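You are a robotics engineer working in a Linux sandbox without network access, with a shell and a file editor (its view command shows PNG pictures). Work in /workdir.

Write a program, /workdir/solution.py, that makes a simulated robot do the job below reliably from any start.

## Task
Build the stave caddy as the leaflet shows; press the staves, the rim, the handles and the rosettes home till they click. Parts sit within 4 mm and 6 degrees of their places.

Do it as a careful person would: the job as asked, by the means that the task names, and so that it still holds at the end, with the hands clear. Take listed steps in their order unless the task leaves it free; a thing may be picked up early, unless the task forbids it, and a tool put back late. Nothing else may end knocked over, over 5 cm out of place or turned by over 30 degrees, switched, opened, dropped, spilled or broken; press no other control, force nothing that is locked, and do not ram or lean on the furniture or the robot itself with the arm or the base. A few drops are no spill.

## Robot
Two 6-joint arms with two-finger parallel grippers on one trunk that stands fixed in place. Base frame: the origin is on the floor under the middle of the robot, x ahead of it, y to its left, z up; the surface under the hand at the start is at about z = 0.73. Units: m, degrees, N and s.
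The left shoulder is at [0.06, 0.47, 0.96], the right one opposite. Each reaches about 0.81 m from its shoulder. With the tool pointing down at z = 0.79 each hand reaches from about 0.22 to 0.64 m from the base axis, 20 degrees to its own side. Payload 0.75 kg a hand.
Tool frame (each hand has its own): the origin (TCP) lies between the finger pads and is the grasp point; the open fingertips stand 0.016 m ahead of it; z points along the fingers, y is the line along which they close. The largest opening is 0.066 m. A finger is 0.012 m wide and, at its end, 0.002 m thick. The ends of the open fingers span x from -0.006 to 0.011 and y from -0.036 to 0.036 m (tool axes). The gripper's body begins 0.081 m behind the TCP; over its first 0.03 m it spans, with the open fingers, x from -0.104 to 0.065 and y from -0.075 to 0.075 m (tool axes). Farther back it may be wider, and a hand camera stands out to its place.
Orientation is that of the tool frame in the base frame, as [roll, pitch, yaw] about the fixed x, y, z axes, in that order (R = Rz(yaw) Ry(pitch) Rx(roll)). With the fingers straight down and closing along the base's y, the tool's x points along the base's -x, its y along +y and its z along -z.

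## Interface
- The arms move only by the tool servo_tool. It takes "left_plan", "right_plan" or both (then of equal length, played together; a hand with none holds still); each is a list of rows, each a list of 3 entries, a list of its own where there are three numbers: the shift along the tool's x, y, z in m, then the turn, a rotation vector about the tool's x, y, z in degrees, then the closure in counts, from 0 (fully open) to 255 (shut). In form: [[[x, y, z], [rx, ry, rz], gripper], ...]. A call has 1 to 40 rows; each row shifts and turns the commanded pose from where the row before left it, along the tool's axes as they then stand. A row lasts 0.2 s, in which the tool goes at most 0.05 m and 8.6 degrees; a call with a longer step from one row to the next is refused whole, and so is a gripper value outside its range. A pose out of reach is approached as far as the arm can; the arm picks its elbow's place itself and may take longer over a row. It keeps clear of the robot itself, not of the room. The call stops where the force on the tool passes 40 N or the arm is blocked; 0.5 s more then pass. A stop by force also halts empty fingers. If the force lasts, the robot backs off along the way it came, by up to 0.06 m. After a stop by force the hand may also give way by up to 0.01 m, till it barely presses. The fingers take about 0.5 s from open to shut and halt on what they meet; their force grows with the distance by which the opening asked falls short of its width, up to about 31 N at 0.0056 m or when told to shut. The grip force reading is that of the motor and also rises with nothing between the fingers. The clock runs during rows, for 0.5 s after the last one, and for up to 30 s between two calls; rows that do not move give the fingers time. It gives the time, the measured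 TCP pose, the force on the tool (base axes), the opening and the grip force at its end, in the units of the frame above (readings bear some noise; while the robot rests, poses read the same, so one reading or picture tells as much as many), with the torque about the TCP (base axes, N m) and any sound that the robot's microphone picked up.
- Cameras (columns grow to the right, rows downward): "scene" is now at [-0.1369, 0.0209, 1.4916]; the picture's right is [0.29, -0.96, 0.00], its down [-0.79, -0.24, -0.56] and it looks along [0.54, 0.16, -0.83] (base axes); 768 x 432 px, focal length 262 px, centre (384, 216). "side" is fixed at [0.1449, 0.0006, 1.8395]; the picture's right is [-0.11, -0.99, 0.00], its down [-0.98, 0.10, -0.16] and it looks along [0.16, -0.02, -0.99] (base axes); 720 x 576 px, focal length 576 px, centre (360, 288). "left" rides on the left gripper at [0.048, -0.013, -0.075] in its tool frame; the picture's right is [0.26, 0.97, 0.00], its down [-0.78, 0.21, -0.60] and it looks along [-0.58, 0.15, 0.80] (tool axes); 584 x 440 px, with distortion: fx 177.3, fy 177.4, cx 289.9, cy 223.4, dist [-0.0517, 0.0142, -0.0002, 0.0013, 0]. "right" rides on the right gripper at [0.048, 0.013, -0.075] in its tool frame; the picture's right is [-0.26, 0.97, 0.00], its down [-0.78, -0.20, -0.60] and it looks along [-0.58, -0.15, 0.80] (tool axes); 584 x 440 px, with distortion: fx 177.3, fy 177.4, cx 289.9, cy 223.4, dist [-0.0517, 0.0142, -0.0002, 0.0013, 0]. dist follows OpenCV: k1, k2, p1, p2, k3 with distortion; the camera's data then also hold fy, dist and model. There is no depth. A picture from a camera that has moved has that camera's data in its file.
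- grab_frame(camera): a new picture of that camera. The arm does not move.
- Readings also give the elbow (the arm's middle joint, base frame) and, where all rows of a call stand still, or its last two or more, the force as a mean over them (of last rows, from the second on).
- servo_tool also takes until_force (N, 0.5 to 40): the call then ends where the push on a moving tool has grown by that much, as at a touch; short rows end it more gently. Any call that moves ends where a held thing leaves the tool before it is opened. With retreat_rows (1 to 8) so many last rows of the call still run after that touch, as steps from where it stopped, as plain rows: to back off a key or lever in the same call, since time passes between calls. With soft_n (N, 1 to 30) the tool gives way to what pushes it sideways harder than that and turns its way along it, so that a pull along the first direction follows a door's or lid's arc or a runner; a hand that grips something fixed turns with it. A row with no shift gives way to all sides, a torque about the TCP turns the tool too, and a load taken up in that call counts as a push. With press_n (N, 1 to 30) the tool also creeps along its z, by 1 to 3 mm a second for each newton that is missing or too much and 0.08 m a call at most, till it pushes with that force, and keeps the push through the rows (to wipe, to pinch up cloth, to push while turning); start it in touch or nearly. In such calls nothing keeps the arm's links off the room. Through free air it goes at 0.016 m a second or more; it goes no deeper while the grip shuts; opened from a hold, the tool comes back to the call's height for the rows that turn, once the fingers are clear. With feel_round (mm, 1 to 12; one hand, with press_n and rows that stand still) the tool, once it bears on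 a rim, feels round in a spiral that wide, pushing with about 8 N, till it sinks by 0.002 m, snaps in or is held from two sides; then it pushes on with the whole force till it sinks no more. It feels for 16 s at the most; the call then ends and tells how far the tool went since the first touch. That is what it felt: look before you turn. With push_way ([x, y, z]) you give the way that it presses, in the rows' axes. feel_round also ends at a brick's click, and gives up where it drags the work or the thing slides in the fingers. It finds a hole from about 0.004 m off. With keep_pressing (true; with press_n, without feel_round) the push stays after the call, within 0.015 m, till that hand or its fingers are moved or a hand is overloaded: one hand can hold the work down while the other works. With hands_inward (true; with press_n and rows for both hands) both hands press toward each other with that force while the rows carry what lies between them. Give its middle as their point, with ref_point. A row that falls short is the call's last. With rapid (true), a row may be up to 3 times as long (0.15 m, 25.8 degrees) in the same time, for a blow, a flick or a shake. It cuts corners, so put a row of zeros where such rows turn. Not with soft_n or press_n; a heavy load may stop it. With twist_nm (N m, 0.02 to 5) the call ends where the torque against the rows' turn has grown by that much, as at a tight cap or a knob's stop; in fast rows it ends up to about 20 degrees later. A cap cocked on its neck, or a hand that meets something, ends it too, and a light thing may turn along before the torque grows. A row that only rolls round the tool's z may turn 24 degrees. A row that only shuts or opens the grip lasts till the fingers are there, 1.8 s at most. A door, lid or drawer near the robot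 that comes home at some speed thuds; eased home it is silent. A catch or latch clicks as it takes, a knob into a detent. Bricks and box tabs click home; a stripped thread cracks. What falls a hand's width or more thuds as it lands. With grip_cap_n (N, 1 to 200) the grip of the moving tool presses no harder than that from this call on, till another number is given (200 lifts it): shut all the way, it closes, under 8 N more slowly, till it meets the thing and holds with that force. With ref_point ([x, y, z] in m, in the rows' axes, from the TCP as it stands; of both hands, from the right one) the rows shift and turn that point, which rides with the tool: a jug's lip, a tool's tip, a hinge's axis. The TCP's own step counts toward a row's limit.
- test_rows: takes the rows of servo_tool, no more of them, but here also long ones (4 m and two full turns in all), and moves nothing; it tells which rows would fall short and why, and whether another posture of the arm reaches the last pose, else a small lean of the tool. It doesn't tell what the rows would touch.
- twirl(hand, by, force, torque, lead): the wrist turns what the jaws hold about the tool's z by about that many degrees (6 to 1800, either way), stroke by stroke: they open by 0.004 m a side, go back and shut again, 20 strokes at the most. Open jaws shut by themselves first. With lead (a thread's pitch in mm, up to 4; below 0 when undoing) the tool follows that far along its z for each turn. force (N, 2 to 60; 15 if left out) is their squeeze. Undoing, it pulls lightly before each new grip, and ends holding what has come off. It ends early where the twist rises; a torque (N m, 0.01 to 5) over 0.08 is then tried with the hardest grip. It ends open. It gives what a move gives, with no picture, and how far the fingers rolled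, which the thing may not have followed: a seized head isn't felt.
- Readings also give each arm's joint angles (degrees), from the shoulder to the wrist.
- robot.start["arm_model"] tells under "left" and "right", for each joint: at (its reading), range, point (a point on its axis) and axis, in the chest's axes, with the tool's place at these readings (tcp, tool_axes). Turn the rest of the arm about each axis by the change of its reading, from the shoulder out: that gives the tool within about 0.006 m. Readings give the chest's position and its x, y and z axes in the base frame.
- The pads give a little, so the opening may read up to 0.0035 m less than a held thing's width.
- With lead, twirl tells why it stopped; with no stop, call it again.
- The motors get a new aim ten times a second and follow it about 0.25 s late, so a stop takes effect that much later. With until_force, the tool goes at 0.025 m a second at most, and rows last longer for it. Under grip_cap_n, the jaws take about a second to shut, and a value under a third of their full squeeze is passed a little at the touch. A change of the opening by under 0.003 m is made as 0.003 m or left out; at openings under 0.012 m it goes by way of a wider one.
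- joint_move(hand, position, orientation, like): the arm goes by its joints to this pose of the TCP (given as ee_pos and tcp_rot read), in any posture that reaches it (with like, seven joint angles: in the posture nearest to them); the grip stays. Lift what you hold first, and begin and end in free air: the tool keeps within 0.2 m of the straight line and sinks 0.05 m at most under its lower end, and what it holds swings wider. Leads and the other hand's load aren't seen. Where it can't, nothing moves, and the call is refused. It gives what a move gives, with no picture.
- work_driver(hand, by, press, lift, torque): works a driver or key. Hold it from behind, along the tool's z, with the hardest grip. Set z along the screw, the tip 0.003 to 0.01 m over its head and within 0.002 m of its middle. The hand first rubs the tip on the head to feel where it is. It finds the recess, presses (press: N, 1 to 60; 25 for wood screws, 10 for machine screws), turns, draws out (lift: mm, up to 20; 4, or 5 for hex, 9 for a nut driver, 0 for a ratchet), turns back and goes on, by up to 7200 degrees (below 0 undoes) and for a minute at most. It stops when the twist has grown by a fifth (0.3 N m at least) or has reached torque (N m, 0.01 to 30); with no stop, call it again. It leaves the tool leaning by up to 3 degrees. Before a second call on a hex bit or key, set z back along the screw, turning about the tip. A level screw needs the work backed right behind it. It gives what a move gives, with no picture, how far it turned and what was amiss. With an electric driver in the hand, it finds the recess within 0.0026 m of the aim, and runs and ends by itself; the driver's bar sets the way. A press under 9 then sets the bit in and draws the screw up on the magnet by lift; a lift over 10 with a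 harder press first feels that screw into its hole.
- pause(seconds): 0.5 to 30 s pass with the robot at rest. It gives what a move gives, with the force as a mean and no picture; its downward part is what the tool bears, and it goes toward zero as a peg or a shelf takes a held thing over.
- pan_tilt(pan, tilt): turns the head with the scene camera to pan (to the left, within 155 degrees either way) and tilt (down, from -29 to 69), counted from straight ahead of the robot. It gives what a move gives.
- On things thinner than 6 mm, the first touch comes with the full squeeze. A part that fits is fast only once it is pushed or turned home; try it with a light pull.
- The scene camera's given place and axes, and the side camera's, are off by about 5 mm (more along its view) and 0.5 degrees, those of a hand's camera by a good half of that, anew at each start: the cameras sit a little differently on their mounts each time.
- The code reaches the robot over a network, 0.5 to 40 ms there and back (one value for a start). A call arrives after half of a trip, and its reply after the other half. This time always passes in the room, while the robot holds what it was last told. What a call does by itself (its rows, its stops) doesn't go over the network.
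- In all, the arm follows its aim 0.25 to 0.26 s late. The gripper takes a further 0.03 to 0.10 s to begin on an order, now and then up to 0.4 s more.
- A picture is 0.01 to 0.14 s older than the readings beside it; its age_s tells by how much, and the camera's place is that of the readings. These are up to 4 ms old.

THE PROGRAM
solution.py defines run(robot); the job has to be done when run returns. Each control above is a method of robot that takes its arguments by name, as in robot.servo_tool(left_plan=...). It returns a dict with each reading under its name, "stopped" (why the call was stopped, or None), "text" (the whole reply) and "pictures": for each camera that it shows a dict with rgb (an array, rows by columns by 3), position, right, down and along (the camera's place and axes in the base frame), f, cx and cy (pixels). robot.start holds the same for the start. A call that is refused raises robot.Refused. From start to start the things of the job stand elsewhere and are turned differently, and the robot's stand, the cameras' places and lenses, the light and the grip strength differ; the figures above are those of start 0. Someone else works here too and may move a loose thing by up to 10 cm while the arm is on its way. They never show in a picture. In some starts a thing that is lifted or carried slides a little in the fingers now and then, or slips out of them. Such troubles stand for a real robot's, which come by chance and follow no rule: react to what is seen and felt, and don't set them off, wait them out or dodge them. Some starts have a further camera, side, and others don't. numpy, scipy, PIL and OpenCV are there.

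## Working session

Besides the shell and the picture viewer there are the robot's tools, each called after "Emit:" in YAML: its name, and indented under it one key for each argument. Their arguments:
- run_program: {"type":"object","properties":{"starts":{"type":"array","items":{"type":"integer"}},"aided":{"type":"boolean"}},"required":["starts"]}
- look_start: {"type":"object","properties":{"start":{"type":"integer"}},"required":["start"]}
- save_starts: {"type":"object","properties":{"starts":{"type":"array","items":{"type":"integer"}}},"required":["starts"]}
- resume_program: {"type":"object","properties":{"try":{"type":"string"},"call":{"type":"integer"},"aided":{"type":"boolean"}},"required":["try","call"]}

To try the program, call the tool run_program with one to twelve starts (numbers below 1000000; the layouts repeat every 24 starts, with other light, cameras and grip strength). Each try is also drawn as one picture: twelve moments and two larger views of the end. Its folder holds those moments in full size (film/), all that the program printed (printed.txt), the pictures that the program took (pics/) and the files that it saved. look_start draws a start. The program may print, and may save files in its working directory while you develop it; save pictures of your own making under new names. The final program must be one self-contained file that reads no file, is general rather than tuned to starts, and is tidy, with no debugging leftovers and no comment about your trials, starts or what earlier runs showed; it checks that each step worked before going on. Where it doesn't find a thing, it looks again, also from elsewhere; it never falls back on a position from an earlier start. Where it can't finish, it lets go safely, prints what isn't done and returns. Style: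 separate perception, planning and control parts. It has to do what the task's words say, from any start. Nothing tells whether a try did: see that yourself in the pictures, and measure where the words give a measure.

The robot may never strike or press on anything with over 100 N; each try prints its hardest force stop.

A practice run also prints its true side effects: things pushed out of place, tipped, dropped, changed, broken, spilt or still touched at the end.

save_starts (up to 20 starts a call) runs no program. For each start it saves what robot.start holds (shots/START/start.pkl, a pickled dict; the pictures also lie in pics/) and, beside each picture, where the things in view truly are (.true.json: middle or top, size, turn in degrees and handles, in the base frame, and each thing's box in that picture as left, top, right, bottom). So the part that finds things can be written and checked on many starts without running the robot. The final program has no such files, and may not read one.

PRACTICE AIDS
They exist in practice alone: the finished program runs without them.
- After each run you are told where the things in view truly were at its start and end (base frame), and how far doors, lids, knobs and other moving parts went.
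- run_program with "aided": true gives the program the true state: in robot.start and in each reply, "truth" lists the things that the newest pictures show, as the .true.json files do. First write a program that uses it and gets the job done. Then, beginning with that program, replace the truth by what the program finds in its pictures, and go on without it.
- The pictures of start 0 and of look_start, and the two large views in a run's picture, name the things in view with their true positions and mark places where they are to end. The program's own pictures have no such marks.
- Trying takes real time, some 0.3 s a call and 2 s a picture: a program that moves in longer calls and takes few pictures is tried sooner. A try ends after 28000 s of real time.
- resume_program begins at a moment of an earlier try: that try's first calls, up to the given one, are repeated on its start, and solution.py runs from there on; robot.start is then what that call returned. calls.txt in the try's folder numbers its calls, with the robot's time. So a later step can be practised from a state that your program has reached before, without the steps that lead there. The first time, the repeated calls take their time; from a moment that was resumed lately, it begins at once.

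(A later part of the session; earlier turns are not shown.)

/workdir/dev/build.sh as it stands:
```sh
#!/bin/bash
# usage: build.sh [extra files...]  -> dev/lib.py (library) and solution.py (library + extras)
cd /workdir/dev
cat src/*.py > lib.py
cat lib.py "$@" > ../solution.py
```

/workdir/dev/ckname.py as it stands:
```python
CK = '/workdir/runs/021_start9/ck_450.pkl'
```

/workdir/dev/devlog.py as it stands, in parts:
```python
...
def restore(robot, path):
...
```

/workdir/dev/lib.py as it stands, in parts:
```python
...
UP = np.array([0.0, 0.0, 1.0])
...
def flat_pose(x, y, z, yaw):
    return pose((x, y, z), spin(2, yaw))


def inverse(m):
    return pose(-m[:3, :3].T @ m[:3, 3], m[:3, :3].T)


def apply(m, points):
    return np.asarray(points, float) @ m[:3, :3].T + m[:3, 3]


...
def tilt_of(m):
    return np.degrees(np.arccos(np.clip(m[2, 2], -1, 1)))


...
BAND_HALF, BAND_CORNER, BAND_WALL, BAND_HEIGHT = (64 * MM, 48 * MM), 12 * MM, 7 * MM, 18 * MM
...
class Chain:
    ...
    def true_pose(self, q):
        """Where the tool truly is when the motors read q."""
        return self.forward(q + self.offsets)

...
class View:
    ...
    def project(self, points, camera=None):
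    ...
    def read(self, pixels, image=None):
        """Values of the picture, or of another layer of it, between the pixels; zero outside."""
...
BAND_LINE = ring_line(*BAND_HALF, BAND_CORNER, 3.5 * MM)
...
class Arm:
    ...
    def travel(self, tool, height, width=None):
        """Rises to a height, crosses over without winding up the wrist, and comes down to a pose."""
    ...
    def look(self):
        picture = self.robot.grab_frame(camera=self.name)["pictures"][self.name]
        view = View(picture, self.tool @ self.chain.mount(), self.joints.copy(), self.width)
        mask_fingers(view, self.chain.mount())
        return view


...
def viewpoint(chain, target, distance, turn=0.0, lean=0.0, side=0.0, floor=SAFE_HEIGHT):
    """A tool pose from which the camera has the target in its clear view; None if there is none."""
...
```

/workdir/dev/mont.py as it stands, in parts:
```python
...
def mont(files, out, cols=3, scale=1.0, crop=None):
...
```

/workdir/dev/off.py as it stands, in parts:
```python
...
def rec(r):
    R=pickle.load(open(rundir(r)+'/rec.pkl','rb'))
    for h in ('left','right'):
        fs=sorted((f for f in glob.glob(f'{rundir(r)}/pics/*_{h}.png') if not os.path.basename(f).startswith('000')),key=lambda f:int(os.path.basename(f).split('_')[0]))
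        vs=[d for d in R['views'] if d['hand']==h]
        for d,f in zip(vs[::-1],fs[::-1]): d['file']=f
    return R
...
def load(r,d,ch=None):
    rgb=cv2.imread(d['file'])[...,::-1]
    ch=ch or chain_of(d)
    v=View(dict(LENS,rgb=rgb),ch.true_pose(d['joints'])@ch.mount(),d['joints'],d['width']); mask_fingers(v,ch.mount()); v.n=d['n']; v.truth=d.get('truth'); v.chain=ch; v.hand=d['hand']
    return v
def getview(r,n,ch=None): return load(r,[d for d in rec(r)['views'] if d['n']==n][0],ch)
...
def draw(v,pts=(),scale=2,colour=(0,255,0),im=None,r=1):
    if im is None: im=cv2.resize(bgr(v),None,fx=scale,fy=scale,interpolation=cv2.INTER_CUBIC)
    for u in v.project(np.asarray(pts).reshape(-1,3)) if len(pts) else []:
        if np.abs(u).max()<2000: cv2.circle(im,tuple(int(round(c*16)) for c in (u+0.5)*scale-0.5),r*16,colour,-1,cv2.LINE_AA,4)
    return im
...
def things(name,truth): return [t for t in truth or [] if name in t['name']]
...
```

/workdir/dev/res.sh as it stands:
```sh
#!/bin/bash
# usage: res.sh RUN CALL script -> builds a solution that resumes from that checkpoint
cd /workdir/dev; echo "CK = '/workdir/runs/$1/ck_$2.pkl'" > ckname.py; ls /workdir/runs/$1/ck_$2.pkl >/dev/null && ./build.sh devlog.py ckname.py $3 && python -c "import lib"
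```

```bash
cd /workdir/dev; cat src/80_steps.py; cat off.py ed.py mont.py
```

```text
# ======================================================================================
# The job: its steps
# ======================================================================================

CARRY_HEIGHT = 0.945
TCP = np.zeros(3)
TRIES = 6


class Job(Scout):
    def persist(self, arm, take, put, sits):
        """Takes a part and puts it in its place, again and again until it sits there."""
        for self.tries in range(TRIES):
            try:
                if not arm.holds:
                    take(arm)
                put(arm)
            except Trouble as trouble:
                note("TROUBLE", trouble)
                self.back_off(arm)
            if not arm.holds and sits(arm):
                return
        raise Trouble("it does not come to sit right")

    def back_off(self, arm):
        """Takes the hand straight up, with empty fingers a little apart."""
        arm.relax()
        if not arm.holds:
            arm.grip(min(arm.width + 8 * MM, OPEN))
        arm.rise(max(CARRY_HEIGHT - arm.target[2, 3], 0), stride=0.02)

    def tap_home(self, arm, point, place, blocks, give):
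        """Sets the shut fingertips on a point, draws it over its place and presses.

        Returns whether it clicked, and whether it bore the fingertips to the end.
        """
        tool, tip = tapping_pose(arm.chain, point, blocks)
        arm.travel(shifted(tool, 6 * MM * UP), max(tool[2, 3] + 0.02, arm.target[2, 3]), 0)
        arm.settle(shifted(tool, 4 * MM * UP), tip, within=MM)
        arm.move(shifted(tool, -3 * MM * UP), stride=0.003, free=False)
        arm.bear(tool, tip, 5)
        clicked = arm.press(shifted(tool, place - point), tip, 31, give)
        bore = arm.at(tip)[2] > point[2] - give
        arm.rise(0.025)
        return clicked, bore

    # The base

    def centre_base(self):
        """Hauls the base to where both arms reach it well."""
        arm = self.left
        self.park(self.right)
        spot, far = work_spot(*sight_room([view for _, view in self.table_views], self.places["base"]), self.places["base"])
        note("spot", spot[:2, 3], far[:2, 3])
        for _ in range(8):
            self.seek_caddy(arm)
            base = self.places["base"]
            turn = wrap(yaw_of(spot) - yaw_of(base), 180)
            way, detour = (np.linalg.norm((end - base)[:2, 3]) for end in (spot, far))
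            note("base", base[:2, 3], yaw_of(base))
            if way < 0.015 and abs(turn) < 18:
                break
            end, way = (far, detour) if abs(turn) > 20 + way / 0.0015 and way < detour else (spot, way)
            limit = 10 + way / 0.0015
            try:
                self.haul(arm, base, flat_pose(*end[:3, 3], yaw_of(base) + np.clip(turn, -limit, limit)))
            except Trouble as trouble:
                note("TROUBLE", trouble)
            arm.relax()
            arm.rise(0.04)
            arm.closure = 0
        self.park(arm)

    def haul(self, arm, start, end):
        grip, width, easy = plan_haul(arm.chain, start, end)
        note("haul", width, easy, tilt_of(grip))
        corner = lowest_corner(30)
        arm.travel(shifted(start @ grip, 6 * MM * UP), 0.85, width)
        arm.settle(shifted(start @ grip, 6 * MM * UP), corner, within=1.2 * MM)
        arm.move(shifted(start @ grip, -3 * MM * UP), stride=0.004, free=False)
        arm.bear(start @ grip, corner, 8)
        depth = arm.at(corner)[2]
        note("depth", (depth - BASE_TOP) / MM)
        if depth < BASE_TOP - 0.011:
            raise Trouble("the fingertips have missed the base")
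        distance, angle = gap(start, end)
        count = int(max(distance / 0.018, angle / 8)) + 1
        for share in np.r_[np.arange(1, count + 1) / count, 1]:
            arm.bear(blend(start, end, share) @ grip, corner, 8)
            self.places["base"] = levelled(arm.tool @ inverse(grip), BASE_TOP)
            if arm.at(corner)[2] > depth + 3.5 * MM:
                raise Trouble("the fingertips have come out of the holes")

    # The pad

    def lay_pad(self):
        self.seek_caddy(self.right)
        self.persist(self.right, self.take_pad, self.put_pad, self.pad_sits)

    def take_pad(self, arm):
        pad = self.seek_pad()
        blocks = self.tray_blocks() + [Block(self.places["rim"], BASE_HALF, self.places["rim"][2, 3])]
        easy, grip, pad, _ = best_transfer(arm.chain, pad_grips(), OPEN, (either_way(pad), blocks, 0.06),
                                           (either_way(self.places["base"]), [], 0.06))
        note("pad grip", pad[:3, 3] / MM, easy, 180 - tilt_of(grip), grip[:3, 3] / MM)
        arm.travel(shifted(pad @ grip, 0.045 * UP), SAFE_HEIGHT, OPEN)
        pads = find_pads(arm.look(), pad[:2, 3], 0.08, pad[2, 3])
        if not pads or gap(turned_like(pads[0], pad), pad)[0] > 0.015:
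            raise Trouble("the pad is no longer where it was")
        pad = turned_like(pads[0], pad)
        arm.move(shifted(pad @ grip, 0.018 * UP))
        arm.settle(shifted(pad @ grip, 0.018 * UP))
        arm.move(pad @ grip, stride=0.008)
        held = inverse(pad) @ arm.tool
        arm.grip(0.052)
        note("pad width", arm.width, (held - grip)[:3, 3] / MM)
        if not arm.holds:
            raise Trouble("the pad is not in the fingers")
        arm.load, arm.load_bodies = inverse(shifted(grip, (held - grip)[:3, 3] * [1, 0, 1])), [PAD_BODY]
        arm.rise(0.02)

    def put_pad(self, arm):
        base = self.places["base"]
        self.seek_caddy(arm, SAFE_HEIGHT + 0.015)
        if gap(base, self.places["base"])[0] > 6 * MM:
            base = self.places["base"]
        tool = easiest(arm.chain, [place @ inverse(arm.load) for place in either_way(base)], arm.width)
        arm.travel(shifted(tool, 5 * MM * UP), BASE_TOP + 0.06)
        arm.settle(shifted(tool, 5 * MM * UP))
        arm.move(shifted(tool, -0.5 * MM * UP), stride=0.003, free=False)
        arm.grip(OPEN)
        arm.rise(0.03)

    def pad_sits(self, arm):
        view, base = self.seek_caddy(arm), self.places["base"]
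        for pad in find_pads(view, base[:2, 3], 0.15, BASE_TOP)[:1]:
            self.places["pad"] = pad
            distance, angle = gap(turned_like(pad, base), base)
            note("pad on base", distance / MM, angle)
            return max(distance / MM, angle) < 1.4 + 0.4 * self.tries
        return False

    # The staves

    def set_staves(self):
        arm = self.right
        while not self.standing.all():
            holes = apply(self.places["base"], STAVE_HOLES)
            self.hole = np.where(self.standing, 0, np.linalg.norm(holes - arm.chain.shoulder, axis=1)).argmax()
            self.clicked = False
            self.persist(arm, self.take_stave, self.put_stave, self.stave_sits)
            checkpoint(self, "stave")

    def stave_top(self):
        return apply(self.places["base"], STAVE_HOLES[self.hole] + (STAVE_TOP - BASE_TOP) * UP)

    def take_stave(self, arm):
        if not self.racked.any():
            raise Trouble("no stave is left")
        slot = np.flatnonzero(self.racked)[0]
        foot = apply(self.places["rack"], RACK_PLACES[slot])
        blocks = self.tray_blocks(without=slot)
        easy, (pick, _) = stave_grip(arm.chain, [(foot + STAVE_LENGTH * UP, 0.026, blocks, 0.11),
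                                                 (self.stave_top(), 0.02, self.stave_blocks(), 0.11)])
        note("stave", slot, "hole", self.hole, easy, 180 - tilt_of(pick))
        arm.travel(shifted(pick, 0.035 * UP), SAFE_HEIGHT, 0.04)
        seen, top, backing = sight_standing_stave(arm.look(), foot)
        note("racked", (seen - foot) / MM, backing)
        if backing < 0.5:
            self.racked[slot] = False
            raise Trouble("a stave is missing from the rack")
        self.places["rack"] = shifted(self.places["rack"], seen - foot)
        pick = shifted(pick, seen - foot)
        arm.closure = closure_for(0.026)
        arm.move(pick, stride=0.012)
        arm.settle(pick, within=1.2 * MM)
        arm.grip(0)
        if not arm.holds:
            raise Trouble("the stave is not in the fingers")
        self.racked[slot] = False
        arm.load, arm.load_bodies = inverse(arm.tool) @ pose(seen), [STAVE_BODY]
        arm.rise(0.025)

    def put_stave(self, arm):
        rotation = holding_pose(arm.chain, self.stave_top(), arm.load, self.stave_blocks())[:3, :3]

        def upright(foot):
            return grip_at(foot, turn_onto(rotation @ arm.load[:3, 2], UP) @ rotation, arm.load[:3, 3])

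        arm.travel(upright(apply(self.places["base"], (0, 0, 0.1))), CARRY_HEIGHT)
        if not self.spot_caddy(arm.past_load(arm.look())):
            self.seek_caddy(arm, CARRY_HEIGHT)
            raise Trouble("the base is no longer where it was")
        arm.travel(upright(apply(self.places["base"], (0, 0, 0.028))), arm.target[2, 3])
        view = arm.look()
        stave, backing = sight_held_stave(view, arm.tool, arm.tool @ arm.load)
        note("held", (stave - arm.tool @ arm.load)[:3, 3] / MM, tilt_of(stave), backing)
        if backing < 0.5:
            raise Trouble("the stave is not to be seen in the fingers")
        arm.load = inverse(arm.tool) @ stave
        if not self.spot_caddy(arm.past_load(view)):
            raise Trouble("the base is no longer where it was")
        hole, foot = apply(self.places["base"], STAVE_HOLES[self.hole]), arm.load[:3, 3]
        arm.move(upright(hole + 0.028 * UP), upright(hole + 0.004 * UP))
        outward = unit((hole - arm.chain.shoulder) * [1, 1, 0])
        for ahead, aside in [(0, 0), (-2, 0), (2, 0), (0, 2), (0, -2), (-4, 0), (4, 0)]:
            aim = hole + (ahead * outward + aside * np.cross(UP, outward)) * MM
            arm.settle(upright(aim + 0.003 * UP), foot, within=0.6 * MM)
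            before = arm.at(foot) - aim
            arm.move(upright(aim - 0.006 * UP), stride=0.003, free=False)
            note("try", ahead, aside, before / MM, (arm.at(foot) - hole) / MM)
            if arm.at(foot)[2] < hole[2] - 4 * MM:
                break
        else:
            raise Trouble("the stave does not find its hole")
        clicks = arm.clicks
        arm.move(upright(hole - HOLE_DEPTH * UP), stride=0.003, free=False)
        self.clicked = arm.clicks > clicks or arm.press(upright(hole), TCP, 14, 6 * MM)
        arm.grip(0.02)
        arm.rise(0.035)

    def stave_sits(self, arm):
        """Whether a stave stands in the hole; one that has not clicked yet is pressed home."""
        firm = 0
        for _ in range(TRIES):
            if self.clicked or firm == 2:
                self.standing[self.hole] = True
                return True
            arm.closure = 0
            view = self.seek_caddy(arm)
            if self.marks[self.hole] > 0.85:
                return False
            _, top, backing = sight_loose_stave(view, self.stave_top() - (STAVE_LENGTH - MM) * UP)
            note("in hole?", (top - self.stave_top()) / MM, backing, self.marks[self.hole])
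            self.clicked, bore = self.tap_home(arm, top, self.stave_top(), self.stave_blocks(), 6 * MM)
            firm += bore
            note("tapped", self.clicked, bore)
        raise Trouble("a stave cannot be pressed home")

    # The bands

    def slip_on_bands(self):
        self.park(self.right)
        while self.layers < len(BANDS):
            self.colour = list(BANDS)[self.layers]
            self.persist(self.left, self.take_band, self.put_band, self.band_sits)
            self.layers += 1
            checkpoint(self, "band")
        self.park(self.left)

    def band_places(self, depth):
        """The poses of a band whose underside is so far below the staves' tops."""
        return either_way(levelled(self.places["base"], STAVE_TOP - depth))

    def take_band(self, arm):
        band = self.seek_band(self.colour)
        easy, grip, band, _ = best_transfer(arm.chain, band_grips(), 0.022, (either_way(band), self.band_blocks(), 0.1),
                                            (self.band_places(0.018), self.stave_blocks(), 0.04))
        note("band grip", band[:3, 3] / MM, tilt_of(band), easy, 180 - tilt_of(grip), grip[:3, 3] / MM)
        arm.travel(shifted(band @ grip, 0.05 * UP), SAFE_HEIGHT, 0.04)
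        seen, backing = fit_band([arm.look()], band, (5, 5, 1, 0.5, 0.5, 3))
        note("band again", (seen - band)[:3, 3] / MM, backing)
        if backing < 0.4:
            raise Trouble("the band is no longer where it was")
        self.close_on(arm, seen, grip, 0.022, 0.016, BAND_BODY)
        arm.rise(0.03)

    def close_on(self, arm, part, grip, width, depth, bodies):
        """Comes down on a part by this depth, with the fingers so far apart, and grips it."""
        tool = part @ grip
        arm.closure = closure_for(width)
        arm.move(shifted(tool, depth * UP), stride=0.02)
        arm.settle(shifted(tool, depth * UP), within=1.2 * MM, tries=3)
        arm.move(tool, stride=0.008)
        miss = apply(inverse(tool), arm.at(TCP))
        arm.grip(0)
        note("closed", arm.width, miss / MM)
        if not arm.holds:
            raise Trouble("it is not in the fingers")
        arm.load, arm.load_bodies = inverse(grip @ pose(miss * [1, 0, 1])), bodies

    def hover(self, arm, places, outline, least):
        """Holds the load over the caddy and looks at both; returns the load's pose there."""
        def chosen():
            return easiest(arm.chain, [place @ inverse(arm.load) for place in places()], arm.width, lift=0.02)

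        arm.travel(chosen(), max(chosen()[2, 3] + 0.01, arm.target[2, 3]))
        view = arm.look()
        load, backing = fit_load(view, arm.tool, arm.load, outline)
        if backing < least:
            raise Trouble("it is not to be seen in the fingers")
        arm.load = load
        if not self.spot_caddy(arm.past_load(view)):
            self.seek_caddy(arm, CARRY_HEIGHT)
            raise Trouble("the base is no longer where it was")
        return min(places(), key=lambda place: gap(place, arm.tool @ load)[1])

    def put_band(self, arm):
        if arm.target[2, 3] < STAVE_TOP + 0.045:
            arm.rise(STAVE_TOP + 0.045 - arm.target[2, 3], stride=0.03)
        band = self.hover(arm, lambda: self.band_places(-0.018), band_outline, 0.4)
        tool, middle = levelled(band, STAVE_TOP) @ inverse(arm.load), arm.load[:3, 3]
        depths = np.arange(0.012, STAVE_TOP - self.layer_height(), MM)
        depth = max([0.012] + [d for d in depths if clearance(shifted(tool, -d * UP), 0.013, self.stave_blocks()) > 2 * MM])
        arm.move(shifted(tool, 5 * MM * UP))
        arm.settle(shifted(tool, 4 * MM * UP), middle, within=MM)
        note("over", (arm.at(middle) - band[:3, 3]) / MM, gap(arm.tool, tool)[1], "depth", depth / MM)
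        arm.move(shifted(tool, -depth * UP), stride=0.004, free=False)
        load, backing = fit_load(arm.look(), arm.tool, arm.load, band_outline)
        seen = arm.tool @ load
        note("lowered", (seen - levelled(band, STAVE_TOP - depth))[:3, 3] / MM, tilt_of(seen), backing, arm.force)
        if tilt_of(seen) > 6 or seen[2, 3] > STAVE_TOP - depth + 7 * MM:
            raise Trouble("the band has caught on a stave")
        arm.relax()
        arm.grip(0.013)
        arm.rise(0.05)

    def band_sits(self, arm):
        arm.closure = 0
        view = self.seek_caddy(arm, 0.9)
        place = levelled(self.places["base"], self.layer_height())
        band, backing = fit_band([view], place, (2, 2, 5, 3, 3, 2))
        note("band on", (band - place)[:3, 3] / MM, tilt_of(band), backing, band_colour(view, band))
        return backing > 0.4 and band_colour(view, band)[0] == self.colour
from lib import *
import pickle,json,glob,os,time
np.set_printoptions(suppress=True,linewidth=220,precision=2)
def rundir(r): return r if os.path.isdir(r) else sorted(glob.glob(f'/workdir/runs/{r}*'))[0]
import functools
@functools.lru_cache(64)
def rec(r):
    R=pickle.load(open(rundir(r)+'/rec.pkl','rb'))
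    for h in ('left','right'):
        fs=sorted((f for f in glob.glob(f'{rundir(r)}/pics/*_{h}.png') if not os.path.basename(f).startswith('000')),key=lambda f:int(os.path.basename(f).split('_')[0]))
        vs=[d for d in R['views'] if d['hand']==h]
        for d,f in zip(vs[::-1],fs[::-1]): d['file']=f
    return R
LENS=dict(f=177.3,fy=177.4,cx=289.9,cy=223.4,dist=[-0.0517,0.0142,-0.0002,0.0013,0])
import geo
_p=geo.start(0)['pictures']['right']; LENS={k:_p[k] for k in LENS}
def chain_of(d):
    ch=Chain(d['hand']); ch.offsets=d['offsets']; ch.mount_error=d['mount']; return ch
def load(r,d,ch=None):
    rgb=cv2.imread(d['file'])[...,::-1]
    ch=ch or chain_of(d)
    v=View(dict(LENS,rgb=rgb),ch.true_pose(d['joints'])@ch.mount(),d['joints'],d['width']); mask_fingers(v,ch.mount()); v.n=d['n']; v.truth=d.get('truth'); v.chain=ch; v.hand=d['hand']
    return v
def getview(r,n,ch=None): return load(r,[d for d in rec(r)['views'] if d['n']==n][0],ch)
def bgr(v): return np.ascontiguousarray(np.clip(v.rgb if hasattr(v,'rgb') else v,0,255).astype(np.uint8)[...,::-1])
def draw(v,pts=(),scale=2,colour=(0,255,0),im=None,r=1):
    if im is None: im=cv2.resize(bgr(v),None,fx=scale,fy=scale,interpolation=cv2.INTER_CUBIC)
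    for u in v.project(np.asarray(pts).reshape(-1,3)) if len(pts) else []:
        if np.abs(u).max()<2000: cv2.circle(im,tuple(int(round(c*16)) for c in (u+0.5)*scale-0.5),r*16,colour,-1,cv2.LINE_AA,4)
    return im
def ortho(v,frame,hx,hy,res=0.25e-3):
    xs=np.arange(-hx,hx,res)+res/2; ys=np.arange(-hy,hy,res)+res/2
    P=np.stack(np.broadcast_arrays(xs[None,:],-ys[:,None],0.),-1)
    u=v.project(apply(frame,P)).astype(np.float32)
    return cv2.remap(bgr(v),u,None,cv2.INTER_CUBIC)
from mont import mont
def things(name,truth): return [t for t in truth or [] if name in t['name']]
import lib as _lib
class _U(pickle.Unpickler):
    def persistent_load(self,i): return None
    def find_class(self,m,n): return getattr(_lib,n) if hasattr(_lib,n) and isinstance(getattr(_lib,n),type) and not m.startswith(('numpy','scipy')) else super().find_class(m,n)
def ck(r,n): return _U(open(rundir(r)+'/ck_%d.pkl'%n,'rb')).load()
def sub(f,a,b,n=1):
    f='/workdir/dev/src/'+f if not f.startswith('/') else f
    s=open(f).read(); assert a in s,(f,a); open(f,'w').write(s.replace(a,b,n))
def between(f,a,b,new):
    f='/workdir/dev/src/'+f if not f.startswith('/') else f
    s=open(f).read(); i=s.index(a); j=s.index(b,i+1) if b else len(s); open(f,'w').write(s[:i]+new+s[j:])
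import sys, cv2, numpy as np, os
def mont(files, out, cols=3, scale=1.0, crop=None):
    ims=[]
    for f in files:
        im=cv2.imread(f) if isinstance(f,str) else f
        if crop: im=im[crop[1]:crop[3],crop[0]:crop[2]]
        im=cv2.resize(im,None,fx=scale,fy=scale,interpolation=cv2.INTER_CUBIC if scale>1 else cv2.INTER_AREA)
        if isinstance(f,str): cv2.putText(im,os.path.basename(f)[:-4],(4,14),0,0.5,(0,255,255),1)
        ims.append(im)
    H=max(i.shape[0] for i in ims); W=max(i.shape[1] for i in ims)
    ims=[cv2.copyMakeBorder(i,0,H-i.shape[0]+2,0,W-i.shape[1]+2,0) for i in ims]
    while len(ims)%cols: ims.append(np.zeros_like(ims[0]))
    cv2.imwrite(out,np.vstack([np.hstack(ims[i:i+cols]) for i in range(0,len(ims),cols)]))
if __name__=='__main__':
    import argparse
    a=argparse.ArgumentParser(); a.add_argument('files',nargs='+'); a.add_argument('-o',default='/workdir/v/a.png'); a.add_argument('-c',type=int,default=3); a.add_argument('-s',type=float,default=1); a.add_argument('--crop',type=int,nargs=4)
    a=a.parse_args(); mont(a.files,a.o,a.c,a.s,a.crop)
```

```bash
cd /workdir/runs/022_start9; ls pics | tail -40; ls film; grep -v ">>" log.txt | cut -c1-220 | head -60; ls /workdir/v | head -50
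```

```text
504_left.json
504_left.png
506_left.json
506_left.png
508_left.json
508_left.png
510_left.json
510_left.png
512_left.json
512_left.png
517_left.json
517_left.png
519_left.json
519_left.png
522_left.json
522_left.png
524_left.json
524_left.png
534_left.json
534_left.png
538_left.json
538_left.png
542_left.json
542_left.png
549_left.json
549_left.png
553_left.json
553_left.png
557_left.json
557_left.png
561_left.json
561_left.png
569_left.json
569_left.png
575_left.json
575_left.png
00_0s.png
01_39s.png
02_82s.png
03_106s.png
04_152s.png
05_216s.png
06_300s.png
07_418s.png
08_576s.png
09_673s.png
10_788s.png
11_882s.png
[458] band grip [601.25 216.39 733.88] 2.5 0.704 8.0 [18.66 48.   23.86]
[460] band again [ 1.18  3.17 -3.32] 0.348
[460] TROUBLE the band is no longer where it was
[465] caddy [0.48 0.18] -0.171 [0.83] [0.86 0.82 1.   0.53 0.88 0.95 0.82 1.   0.55 0.85]
[465] band on [ -0.75  -0.57 -12.61] 9.375 0.385 ('brown', np.float64(0.5384615384615384))
[469] band grip [600.19 216.25 737.17] 1.3 0.702 8.0 [18.66 48.   23.86]
[471] band again [-2.21  1.34  0.51] 0.601
[477] closed 0.004 [-0.67 -0.46 -0.16]
[481] load [-0.32  0.8  14.52  2.25 -1.87 -0.35] [0.32 0.52]
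[481] caddy [-0.56  1.13] 0.063 [0.71] [0.75 0.65 0.9  0.55 0.   1.   1.   0.61 0.6  0.61]
[483] over [ -0.02   0.39 -14.58] 0.229 depth 37.0
[485] load [ 0.07  6.24  2.48  6.46  6.68 -2.  ] [0.4  0.43]
[485] lowered [-1.7   0.68  6.33] 9.276 0.43 [ 0.4 -0.4  2.7]
[485] TROUBLE the band has caught on a stave
[489] load [ 1.8   0.52 12.4   1.29  7.59 -0.51] [0.42 0.48]
[489] caddy [-0.39  3.42] 0.691 [0.28 0.83] [0.72 0.77 1.   0.86 0.3  1.   1.   0.86 0.67 0.85]
[493] over [  0.18  -0.33 -14.18] 0.131 depth 45.0
[495] load [ 0.38  4.25 15.89  5.88 -8.87 -0.04] [0.31 0.38]
[495] lowered [  8.99  -2.62 -10.05] 10.843 0.378 [0.5 0.1 2.7]
[495] TROUBLE the band has caught on a stave
[499] load [-1.98  1.46  3.81  2.1   1.06 -0.23] [0.33 0.31]
[499] TROUBLE it is not to be seen in the fingers
[503] load [ 7.43  1.33 11.72  1.75 -2.11 -0.88] [0.32 0.37]
[503] TROUBLE it is not to be seen in the fingers
[507] load [ 0.04  0.7   8.58  1.47 -7.46  0.04] [0.41 0.41]
[507] caddy [-1.5   2.23] -0.281 [0.89] [0.61 0.99 0.95 0.88 0.   0.96 0.92 0.   0.8  0.77]
[513] over [ -0.26  -0.07 -14.13] 0.289 depth 51.0
[515] load [-4.92 -2.49  3.14 -3.83 -0.89  0.02] [0.44 0.52]
[515] lowered [ 9.75  0.16 -2.78] 3.844 0.515 [ 0.7 -1.5  1.6]
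[520] caddy [-0.22  0.22] 0.972 [0.83] [1.   0.91 0.83 0.66 0.82 0.86 0.86 0.82 0.88 0.76]
[520] band on [1.52 1.76 4.01] 12.211 0.456 ('brown', np.float64(0.4461538461538462))
[520] Traceback (most recent call last):
  File "solution.py", line 2017, in run
    try: f(robot)
         ~^^^^^^^
  File "solution.py", line 2028, in run
    job.slip_on_bands(); checkpoint(job, "bands")
    ~~~~~~~~~~~~~~~~~^^
  File "solution.py", line 1867, in slip_on_bands
    self.persist(self.left, self.take_band, self.put_band, self.band_sits)
    ~~~~~~~~~~~~^^^^^^^^^^^^^^^^^^^^^^^^^^^^^^^^^^^^^^^^^^^^^^^^^^^^^^^^^^
  File "solution.py", line 1644, in persist
    raise Trouble("it does not come to sit right")
<run_path>.Trouble: it does not come to sit right

a.png
b.png
```

```bash
cd /workdir/dev; python -c "
from off import *
R=rec('022')
for d in R['views'][:8]: print(d['n'],d['file'].split('/')[-1],[ (t['name'],np.round(t['centre'],4).tolist(),t.get('yaw'),t.get('tilt'),t['size']) for t in things('black',d['truth'])])
fs=[d['file'] for d in R['views'] if d['n'] in (471,481,485,489)]
mont(fs,'/workdir/v/a.png',2,1.5,crop=(60,20,520,380))
"
```

```text
452 504_left.png []
454 506_left.png []
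456 508_left.png []
458 510_left.png []
460 512_left.png []
465 517_left.png []
467 519_left.png []
469 522_left.png []
```

View /workdir/v/a.png

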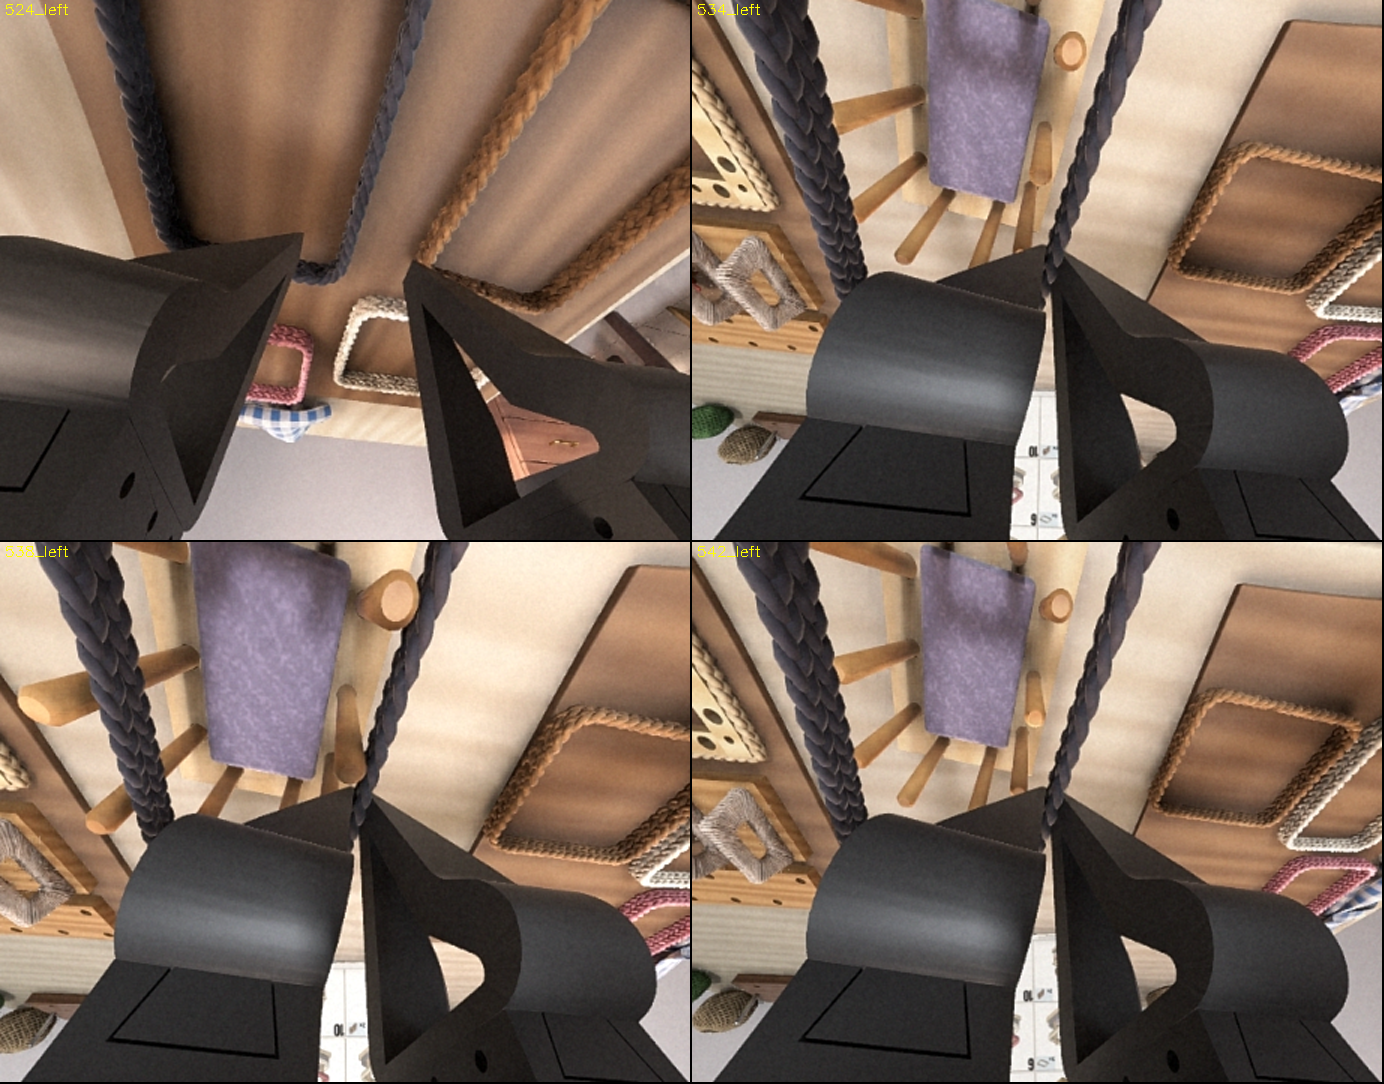

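```bash
cd /workdir/dev; python -c "
from off import *
R=rec('022')
ims=[]
for n in (471,481,485):
    v=getview('022',n)
    ts=[t for t in v.truth if 'band' in t['name']]
    for t in ts: print(n,t['name'],np.round(t['centre'],4).tolist(),t.get('yaw'),t.get('tilt'),t['size'])
    print('tool',v.chain.true_pose(v.joints)[:3,3], 180-tilt_of(v.chain.true_pose(v.joints)))
print(ts[0])
"; cat tb.py | head -30
```

```text
471 plaited band [0.595, 0.216, 0.747] -89.0 0 [0.135, 0.103, 0.018]
471 plaited band [0.46, 0.34, 0.747] 3.0 0 [0.135, 0.103, 0.018]
471 plaited band [0.613, 0.394, 0.747] -177.0 0 [0.135, 0.103, 0.018]
471 plaited band [0.451, 0.201, 0.747] 87.0 0 [0.135, 0.103, 0.018]
tool [0.55 0.23 0.81] 7.634377165269996
481 plaited band [0.403, -0.021, 0.859] 172.0 1 [0.135, 0.103, 0.018]
481 plaited band [0.46, 0.34, 0.747] 3.0 0 [0.135, 0.103, 0.018]
481 plaited band [0.613, 0.394, 0.747] -177.0 0 [0.135, 0.103, 0.018]
481 plaited band [0.451, 0.201, 0.747] 87.0 0 [0.135, 0.103, 0.018]
tool [0.43 0.02 0.87] 8.044245260305416
485 plaited band [0.401, -0.021, 0.818] 172.0 2 [0.135, 0.103, 0.018]
485 plaited band [0.46, 0.34, 0.747] 3.0 0 [0.135, 0.103, 0.018]
485 plaited band [0.613, 0.394, 0.747] -177.0 0 [0.135, 0.103, 0.018]
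485 plaited band [0.451, 0.201, 0.747] 87.0 0 [0.135, 0.103, 0.018]
tool [0.43 0.02 0.83] 6.785258586304707
{'name': 'plaited band', 'centre': [0.401, -0.021, 0.818], 'size': [0.135, 0.103, 0.018], 'yaw': 172.0, 'tilt': 2, 'foot_top_z': [0.808, 0.829]}
from off import *
for s in (0,1,4,9,17,23):
    r='008_start%d'%s; ds=[d for d in rec(r)['views'] if d['hand']=='left'][-7:]
    T={tuple(t['centre']):t for d in ds for t in things('band',d['truth'])}.values()
    for d in (ds[0],ds[3],ds[6]):
        v=load(r,d); out=[]
        for g,sc in band_guesses(v,(0.44,0.3),0.3,TRAY):
            p,b=fit_band([v],g,(8,8,0.5,0.2,0.2,8))
            t=min(T,key=lambda t:np.linalg.norm(t['centre'][:2]-p[:2,3])); e=(p[:2,3]-t['centre'][:2])*1000
            out.append(('%.2f %.2f'%(sc,b))+(' (%.1f %.1f %.1f) %s'%(*e,wrap(yaw_of(p)-t['yaw'],180),band_colour(v,p)) if np.abs(e).max()<15 else ' X'))
        print(s,d['n'],' | '.join(out))
```

```bash
cd /workdir/dev; python -c "
from off import *
ims=[]
for n in (471,481,485):
    v=getview('022',n)
    t=[t for t in v.truth if 'band' in t['name']][0]
    c=np.array(t['centre']); P=flat_pose(c[0],c[1],c[2]-0.009,t['yaw'])
    im=draw(v,apply(P,BAND_LINE[0]),2,(0,255,0),r=2)
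    im=draw(v,apply(P,BAND_LINE[0]+BAND_HEIGHT*UP),2,(0,0,255),im,r=2)
    ims.append(im[:700,100:1000])
    print(n,(inverse(v.chain.true_pose(v.joints))@P)[:3]*[1,1,1,1000])
mont(ims,'/workdir/v/a.png',2,0.85)
"
```

```text
471 [[  0.99  -0.01  -0.13  28.34]
 [ -0.    -1.     0.02 -42.96]
 [ -0.13  -0.02  -0.99  70.  ]]
481 [[  0.99  -0.    -0.14  25.71]
 [ -0.    -1.    -0.   -48.42]
 [ -0.14   0.    -0.99  20.59]]
485 [[  0.99  -0.01  -0.11  25.55]
 [ -0.    -1.     0.04 -49.17]
 [ -0.11  -0.04  -0.99  20.62]]
```

View /workdir/v/a.png

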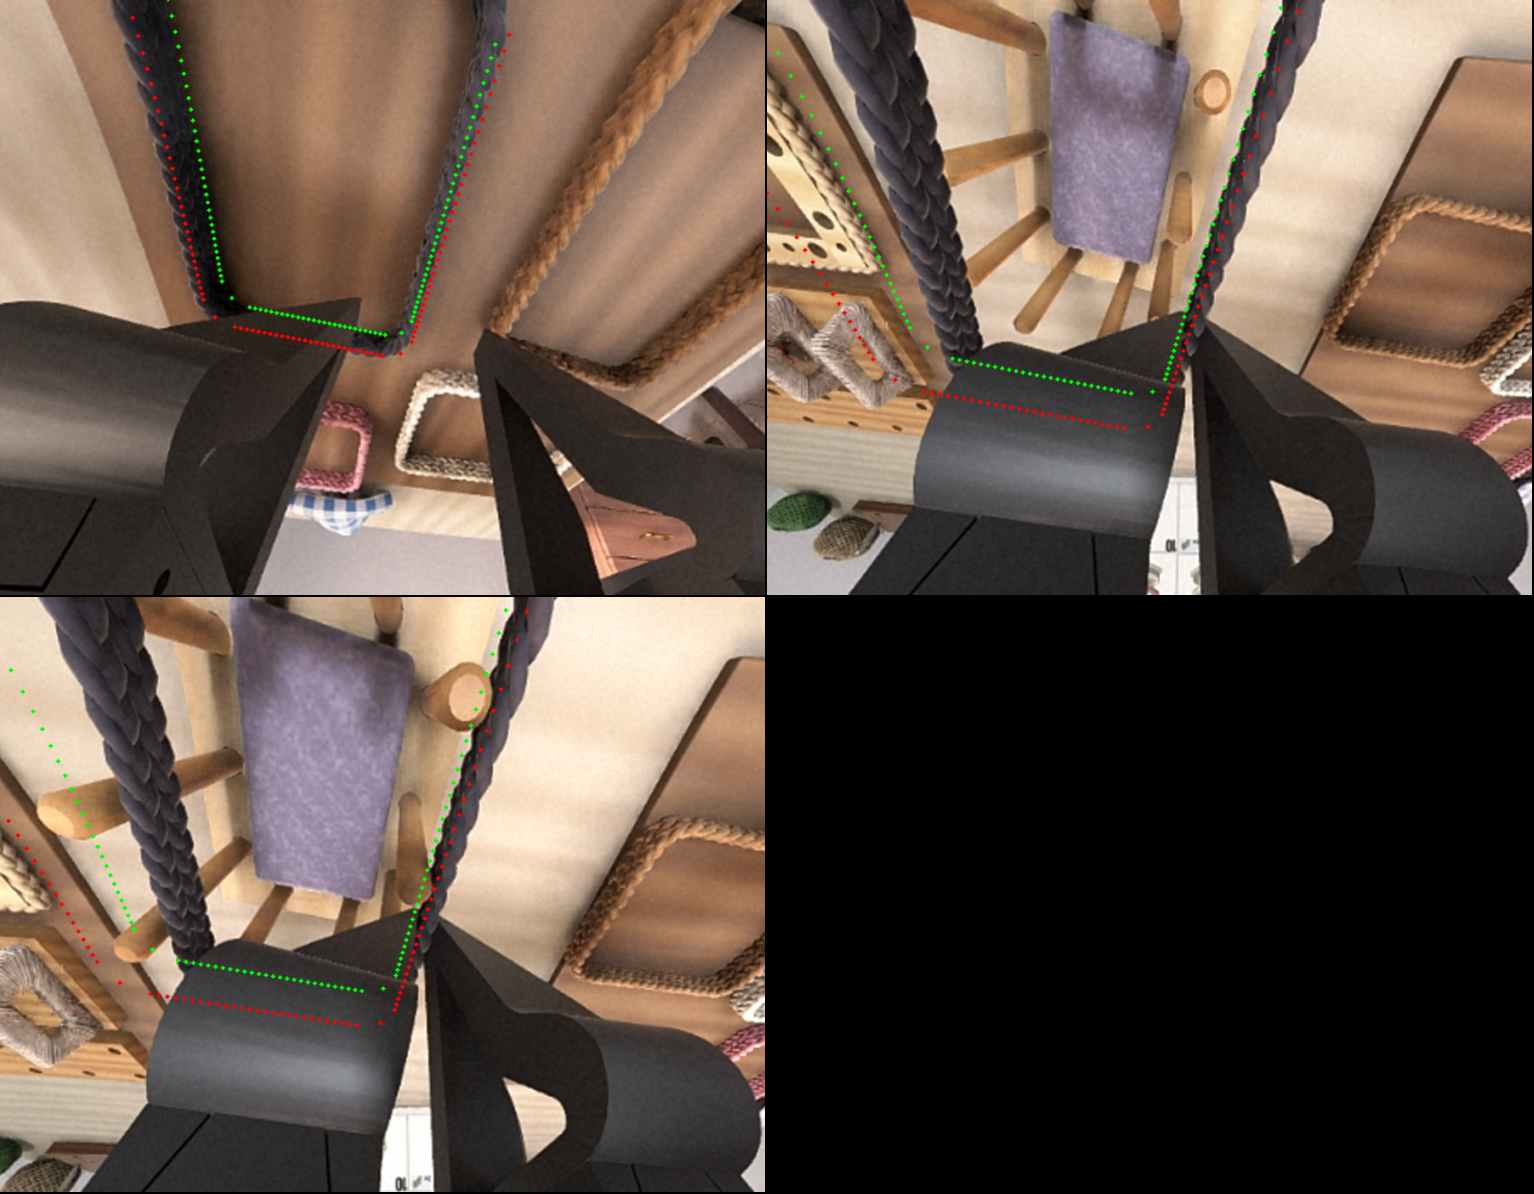

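```bash
cd /workdir/dev; cat > e10.py <<'E'

@guarded
def run(robot):
    job = restore(robot, CK)
    r = job.right
    c = np.array([0.402, -0.021, 0.84])
    for turn, lean in ((0, 45), (40, 45), (-40, 45)):
        T = viewpoint(r.chain, c, 0.22, turn, lean, floor=0.86)
        if T is not None:
            r.travel(T, 0.9); r.look()
    robot.grab_frame(camera="scene")
E
./res.sh 021_start9 450 e10.py
```

```text
(no output)
```

Emit:
resume_program:
  try: "022_start9"
  call: 485
  aided: true

```text
start 9: the program ran to its end; ended at 830 s after 7 calls; force stops 0; side effects: sb black is still touched; sb black does not stay where it was left; picture: runs/023_start9/film.png
truly, at the start (base frame, m): drilled caddy base middle [0.533, -0.029, 0.739], turned 114.0 degrees; lining pad middle [0.444, -0.457, 0.745], turned -168.0 degrees; plaited band middle [0.595, 0.216, 0.747], turned -89.0 degrees; plaited band middle [0.46, 0.34, 0.747], turned 3.0 degrees; plaited band middle [0.613, 0.394, 0.747], turned -177.0 degrees; plaited band middle [0.451, 0.201, 0.747], turned 87.0 degrees; wooden stave middle [0.625, -0.225, 0.786], turned -90.0 degrees; wooden stave middle [0.625, -0.275, 0.786], turned -90.0 degrees; wooden stave middle [0.625, -0.325, 0.786], turned -90.0 degrees; wooden stave middle [0.625, -0.375, 0.786], turned -90.0 degrees; wooden stave middle [0.625, -0.425, 0.786], turned -90.0 degrees; wooden stave middle [0.67, -0.225, 0.786], turned -90.0 degrees; wooden stave middle [0.67, -0.275, 0.786], turned -90.0 degrees; wooden stave middle [0.67, -0.325, 0.786], turned -90.0 degrees; wooden stave middle [0.67, -0.375, 0.786], turned -90.0 degrees; wooden stave middle [0.67, -0.425, 0.786], turned -90.0 degrees
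truly, at the end (base frame, m): drilled caddy base middle [0.402, -0.019, 0.739], turned 173.0 degrees; lining pad middle [0.402, -0.018, 0.755], turned 173.0 degrees; plaited band middle [0.4, -0.02, 0.815], turned 172.0 degrees; plaited band middle [0.46, 0.34, 0.747], turned 3.0 degrees; plaited band middle [0.613, 0.394, 0.747], turned -177.0 degrees; plaited band middle [0.451, 0.201, 0.747], turned 87.0 degrees; wooden stave middle [0.442, 0.015, 0.784], turned -54.0 degrees; wooden stave middle [0.458, -0.007, 0.784], turned -30.0 degrees; wooden stave middle [0.407, 0.019, 0.784], turned -54.0 degrees; wooden stave middle [0.371, 0.024, 0.784], turned -48.0 degrees; wooden stave middle [0.453, -0.043, 0.784], turned -51.0 degrees; wooden stave middle [0.351, 0.006, 0.784], turned -51.0 degrees; wooden stave middle [0.433, -0.061, 0.784], turned -61.0 degrees; wooden stave middle [0.397, -0.056, 0.784], turned -52.0 degrees; wooden stave middle [0.346, -0.03, 0.784], turned -38.0 degrees; wooden stave middle [0.362, -0.052, 0.784], turned 0.0 degrees
```

```bash
cd /workdir/runs/023_start9; ls pics | tail -8; python /workdir/dev/mont.py $(ls pics/*_right.png | tail -3) $(ls pics/*_scene.png | tail -1) -c 2 -s 2 --crop 120 40 470 320
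```

```text
542_right.json
542_right.png
544_right.json
544_right.png
547_right.json
547_right.png
548_scene.json
548_scene.png
```

View /workdir/v/a.png

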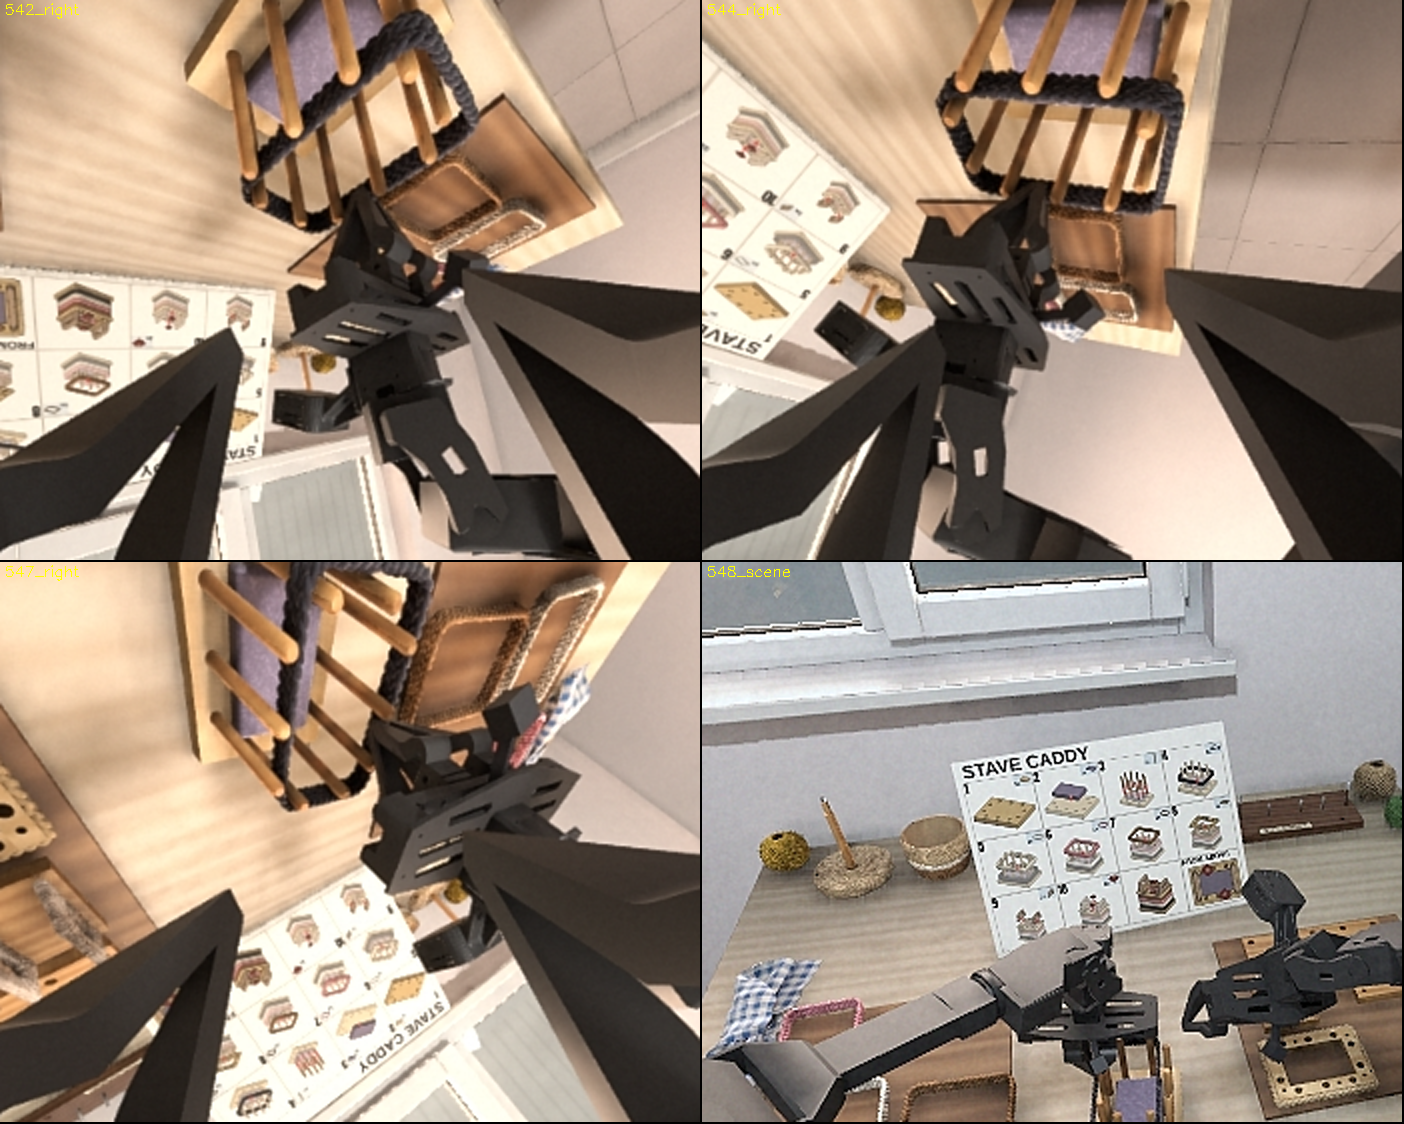

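```bash
cd /workdir/dev; cat > t1.py <<'E'
from off import *
R=rec('023'); vs=[load('023',d) for d in R['views']]+[getview('022',485)]
t=[t for t in vs[0].truth if 'band' in t['name']][0]; print(t)
B=flat_pose(0.402,-0.019,0.748,173)
# dark-voxel carving
xs=np.arange(-0.085,0.085,0.001); ys=np.arange(-0.07,0.07,0.001); zs=np.arange(0.0,0.11,0.001)
G=np.stack(np.meshgrid(xs,ys,zs,indexing='ij'),-1); P=apply(B,G)
S=[]
for v in vs:
    c=v.read(v.project(P)); dark=(c.max(-1)<95)&(c[...,2]>0.85*c[...,0])
    S.append(dark)
S=np.array(S); ok=(S[:3].sum(0)==3)
ims=[]
for ax in (2,0,1):
    im=ok.sum(ax).astype(float); im=(255*np.clip(im/15,0,1)).astype(np.uint8).T[::-1]
    ims.append(cv2.cvtColor(cv2.resize(im,None,fx=3,fy=3,interpolation=cv2.INTER_NEAREST),cv2.COLOR_GRAY2BGR))
mont(ims,'/workdir/v/a.png',3)
E
python t1.py
```

```text
{'name': 'plaited band', 'centre': [0.401, -0.021, 0.818], 'size': [0.135, 0.103, 0.018], 'yaw': 172.0, 'tilt': 2, 'foot_top_z': [0.807, 0.828]}
```

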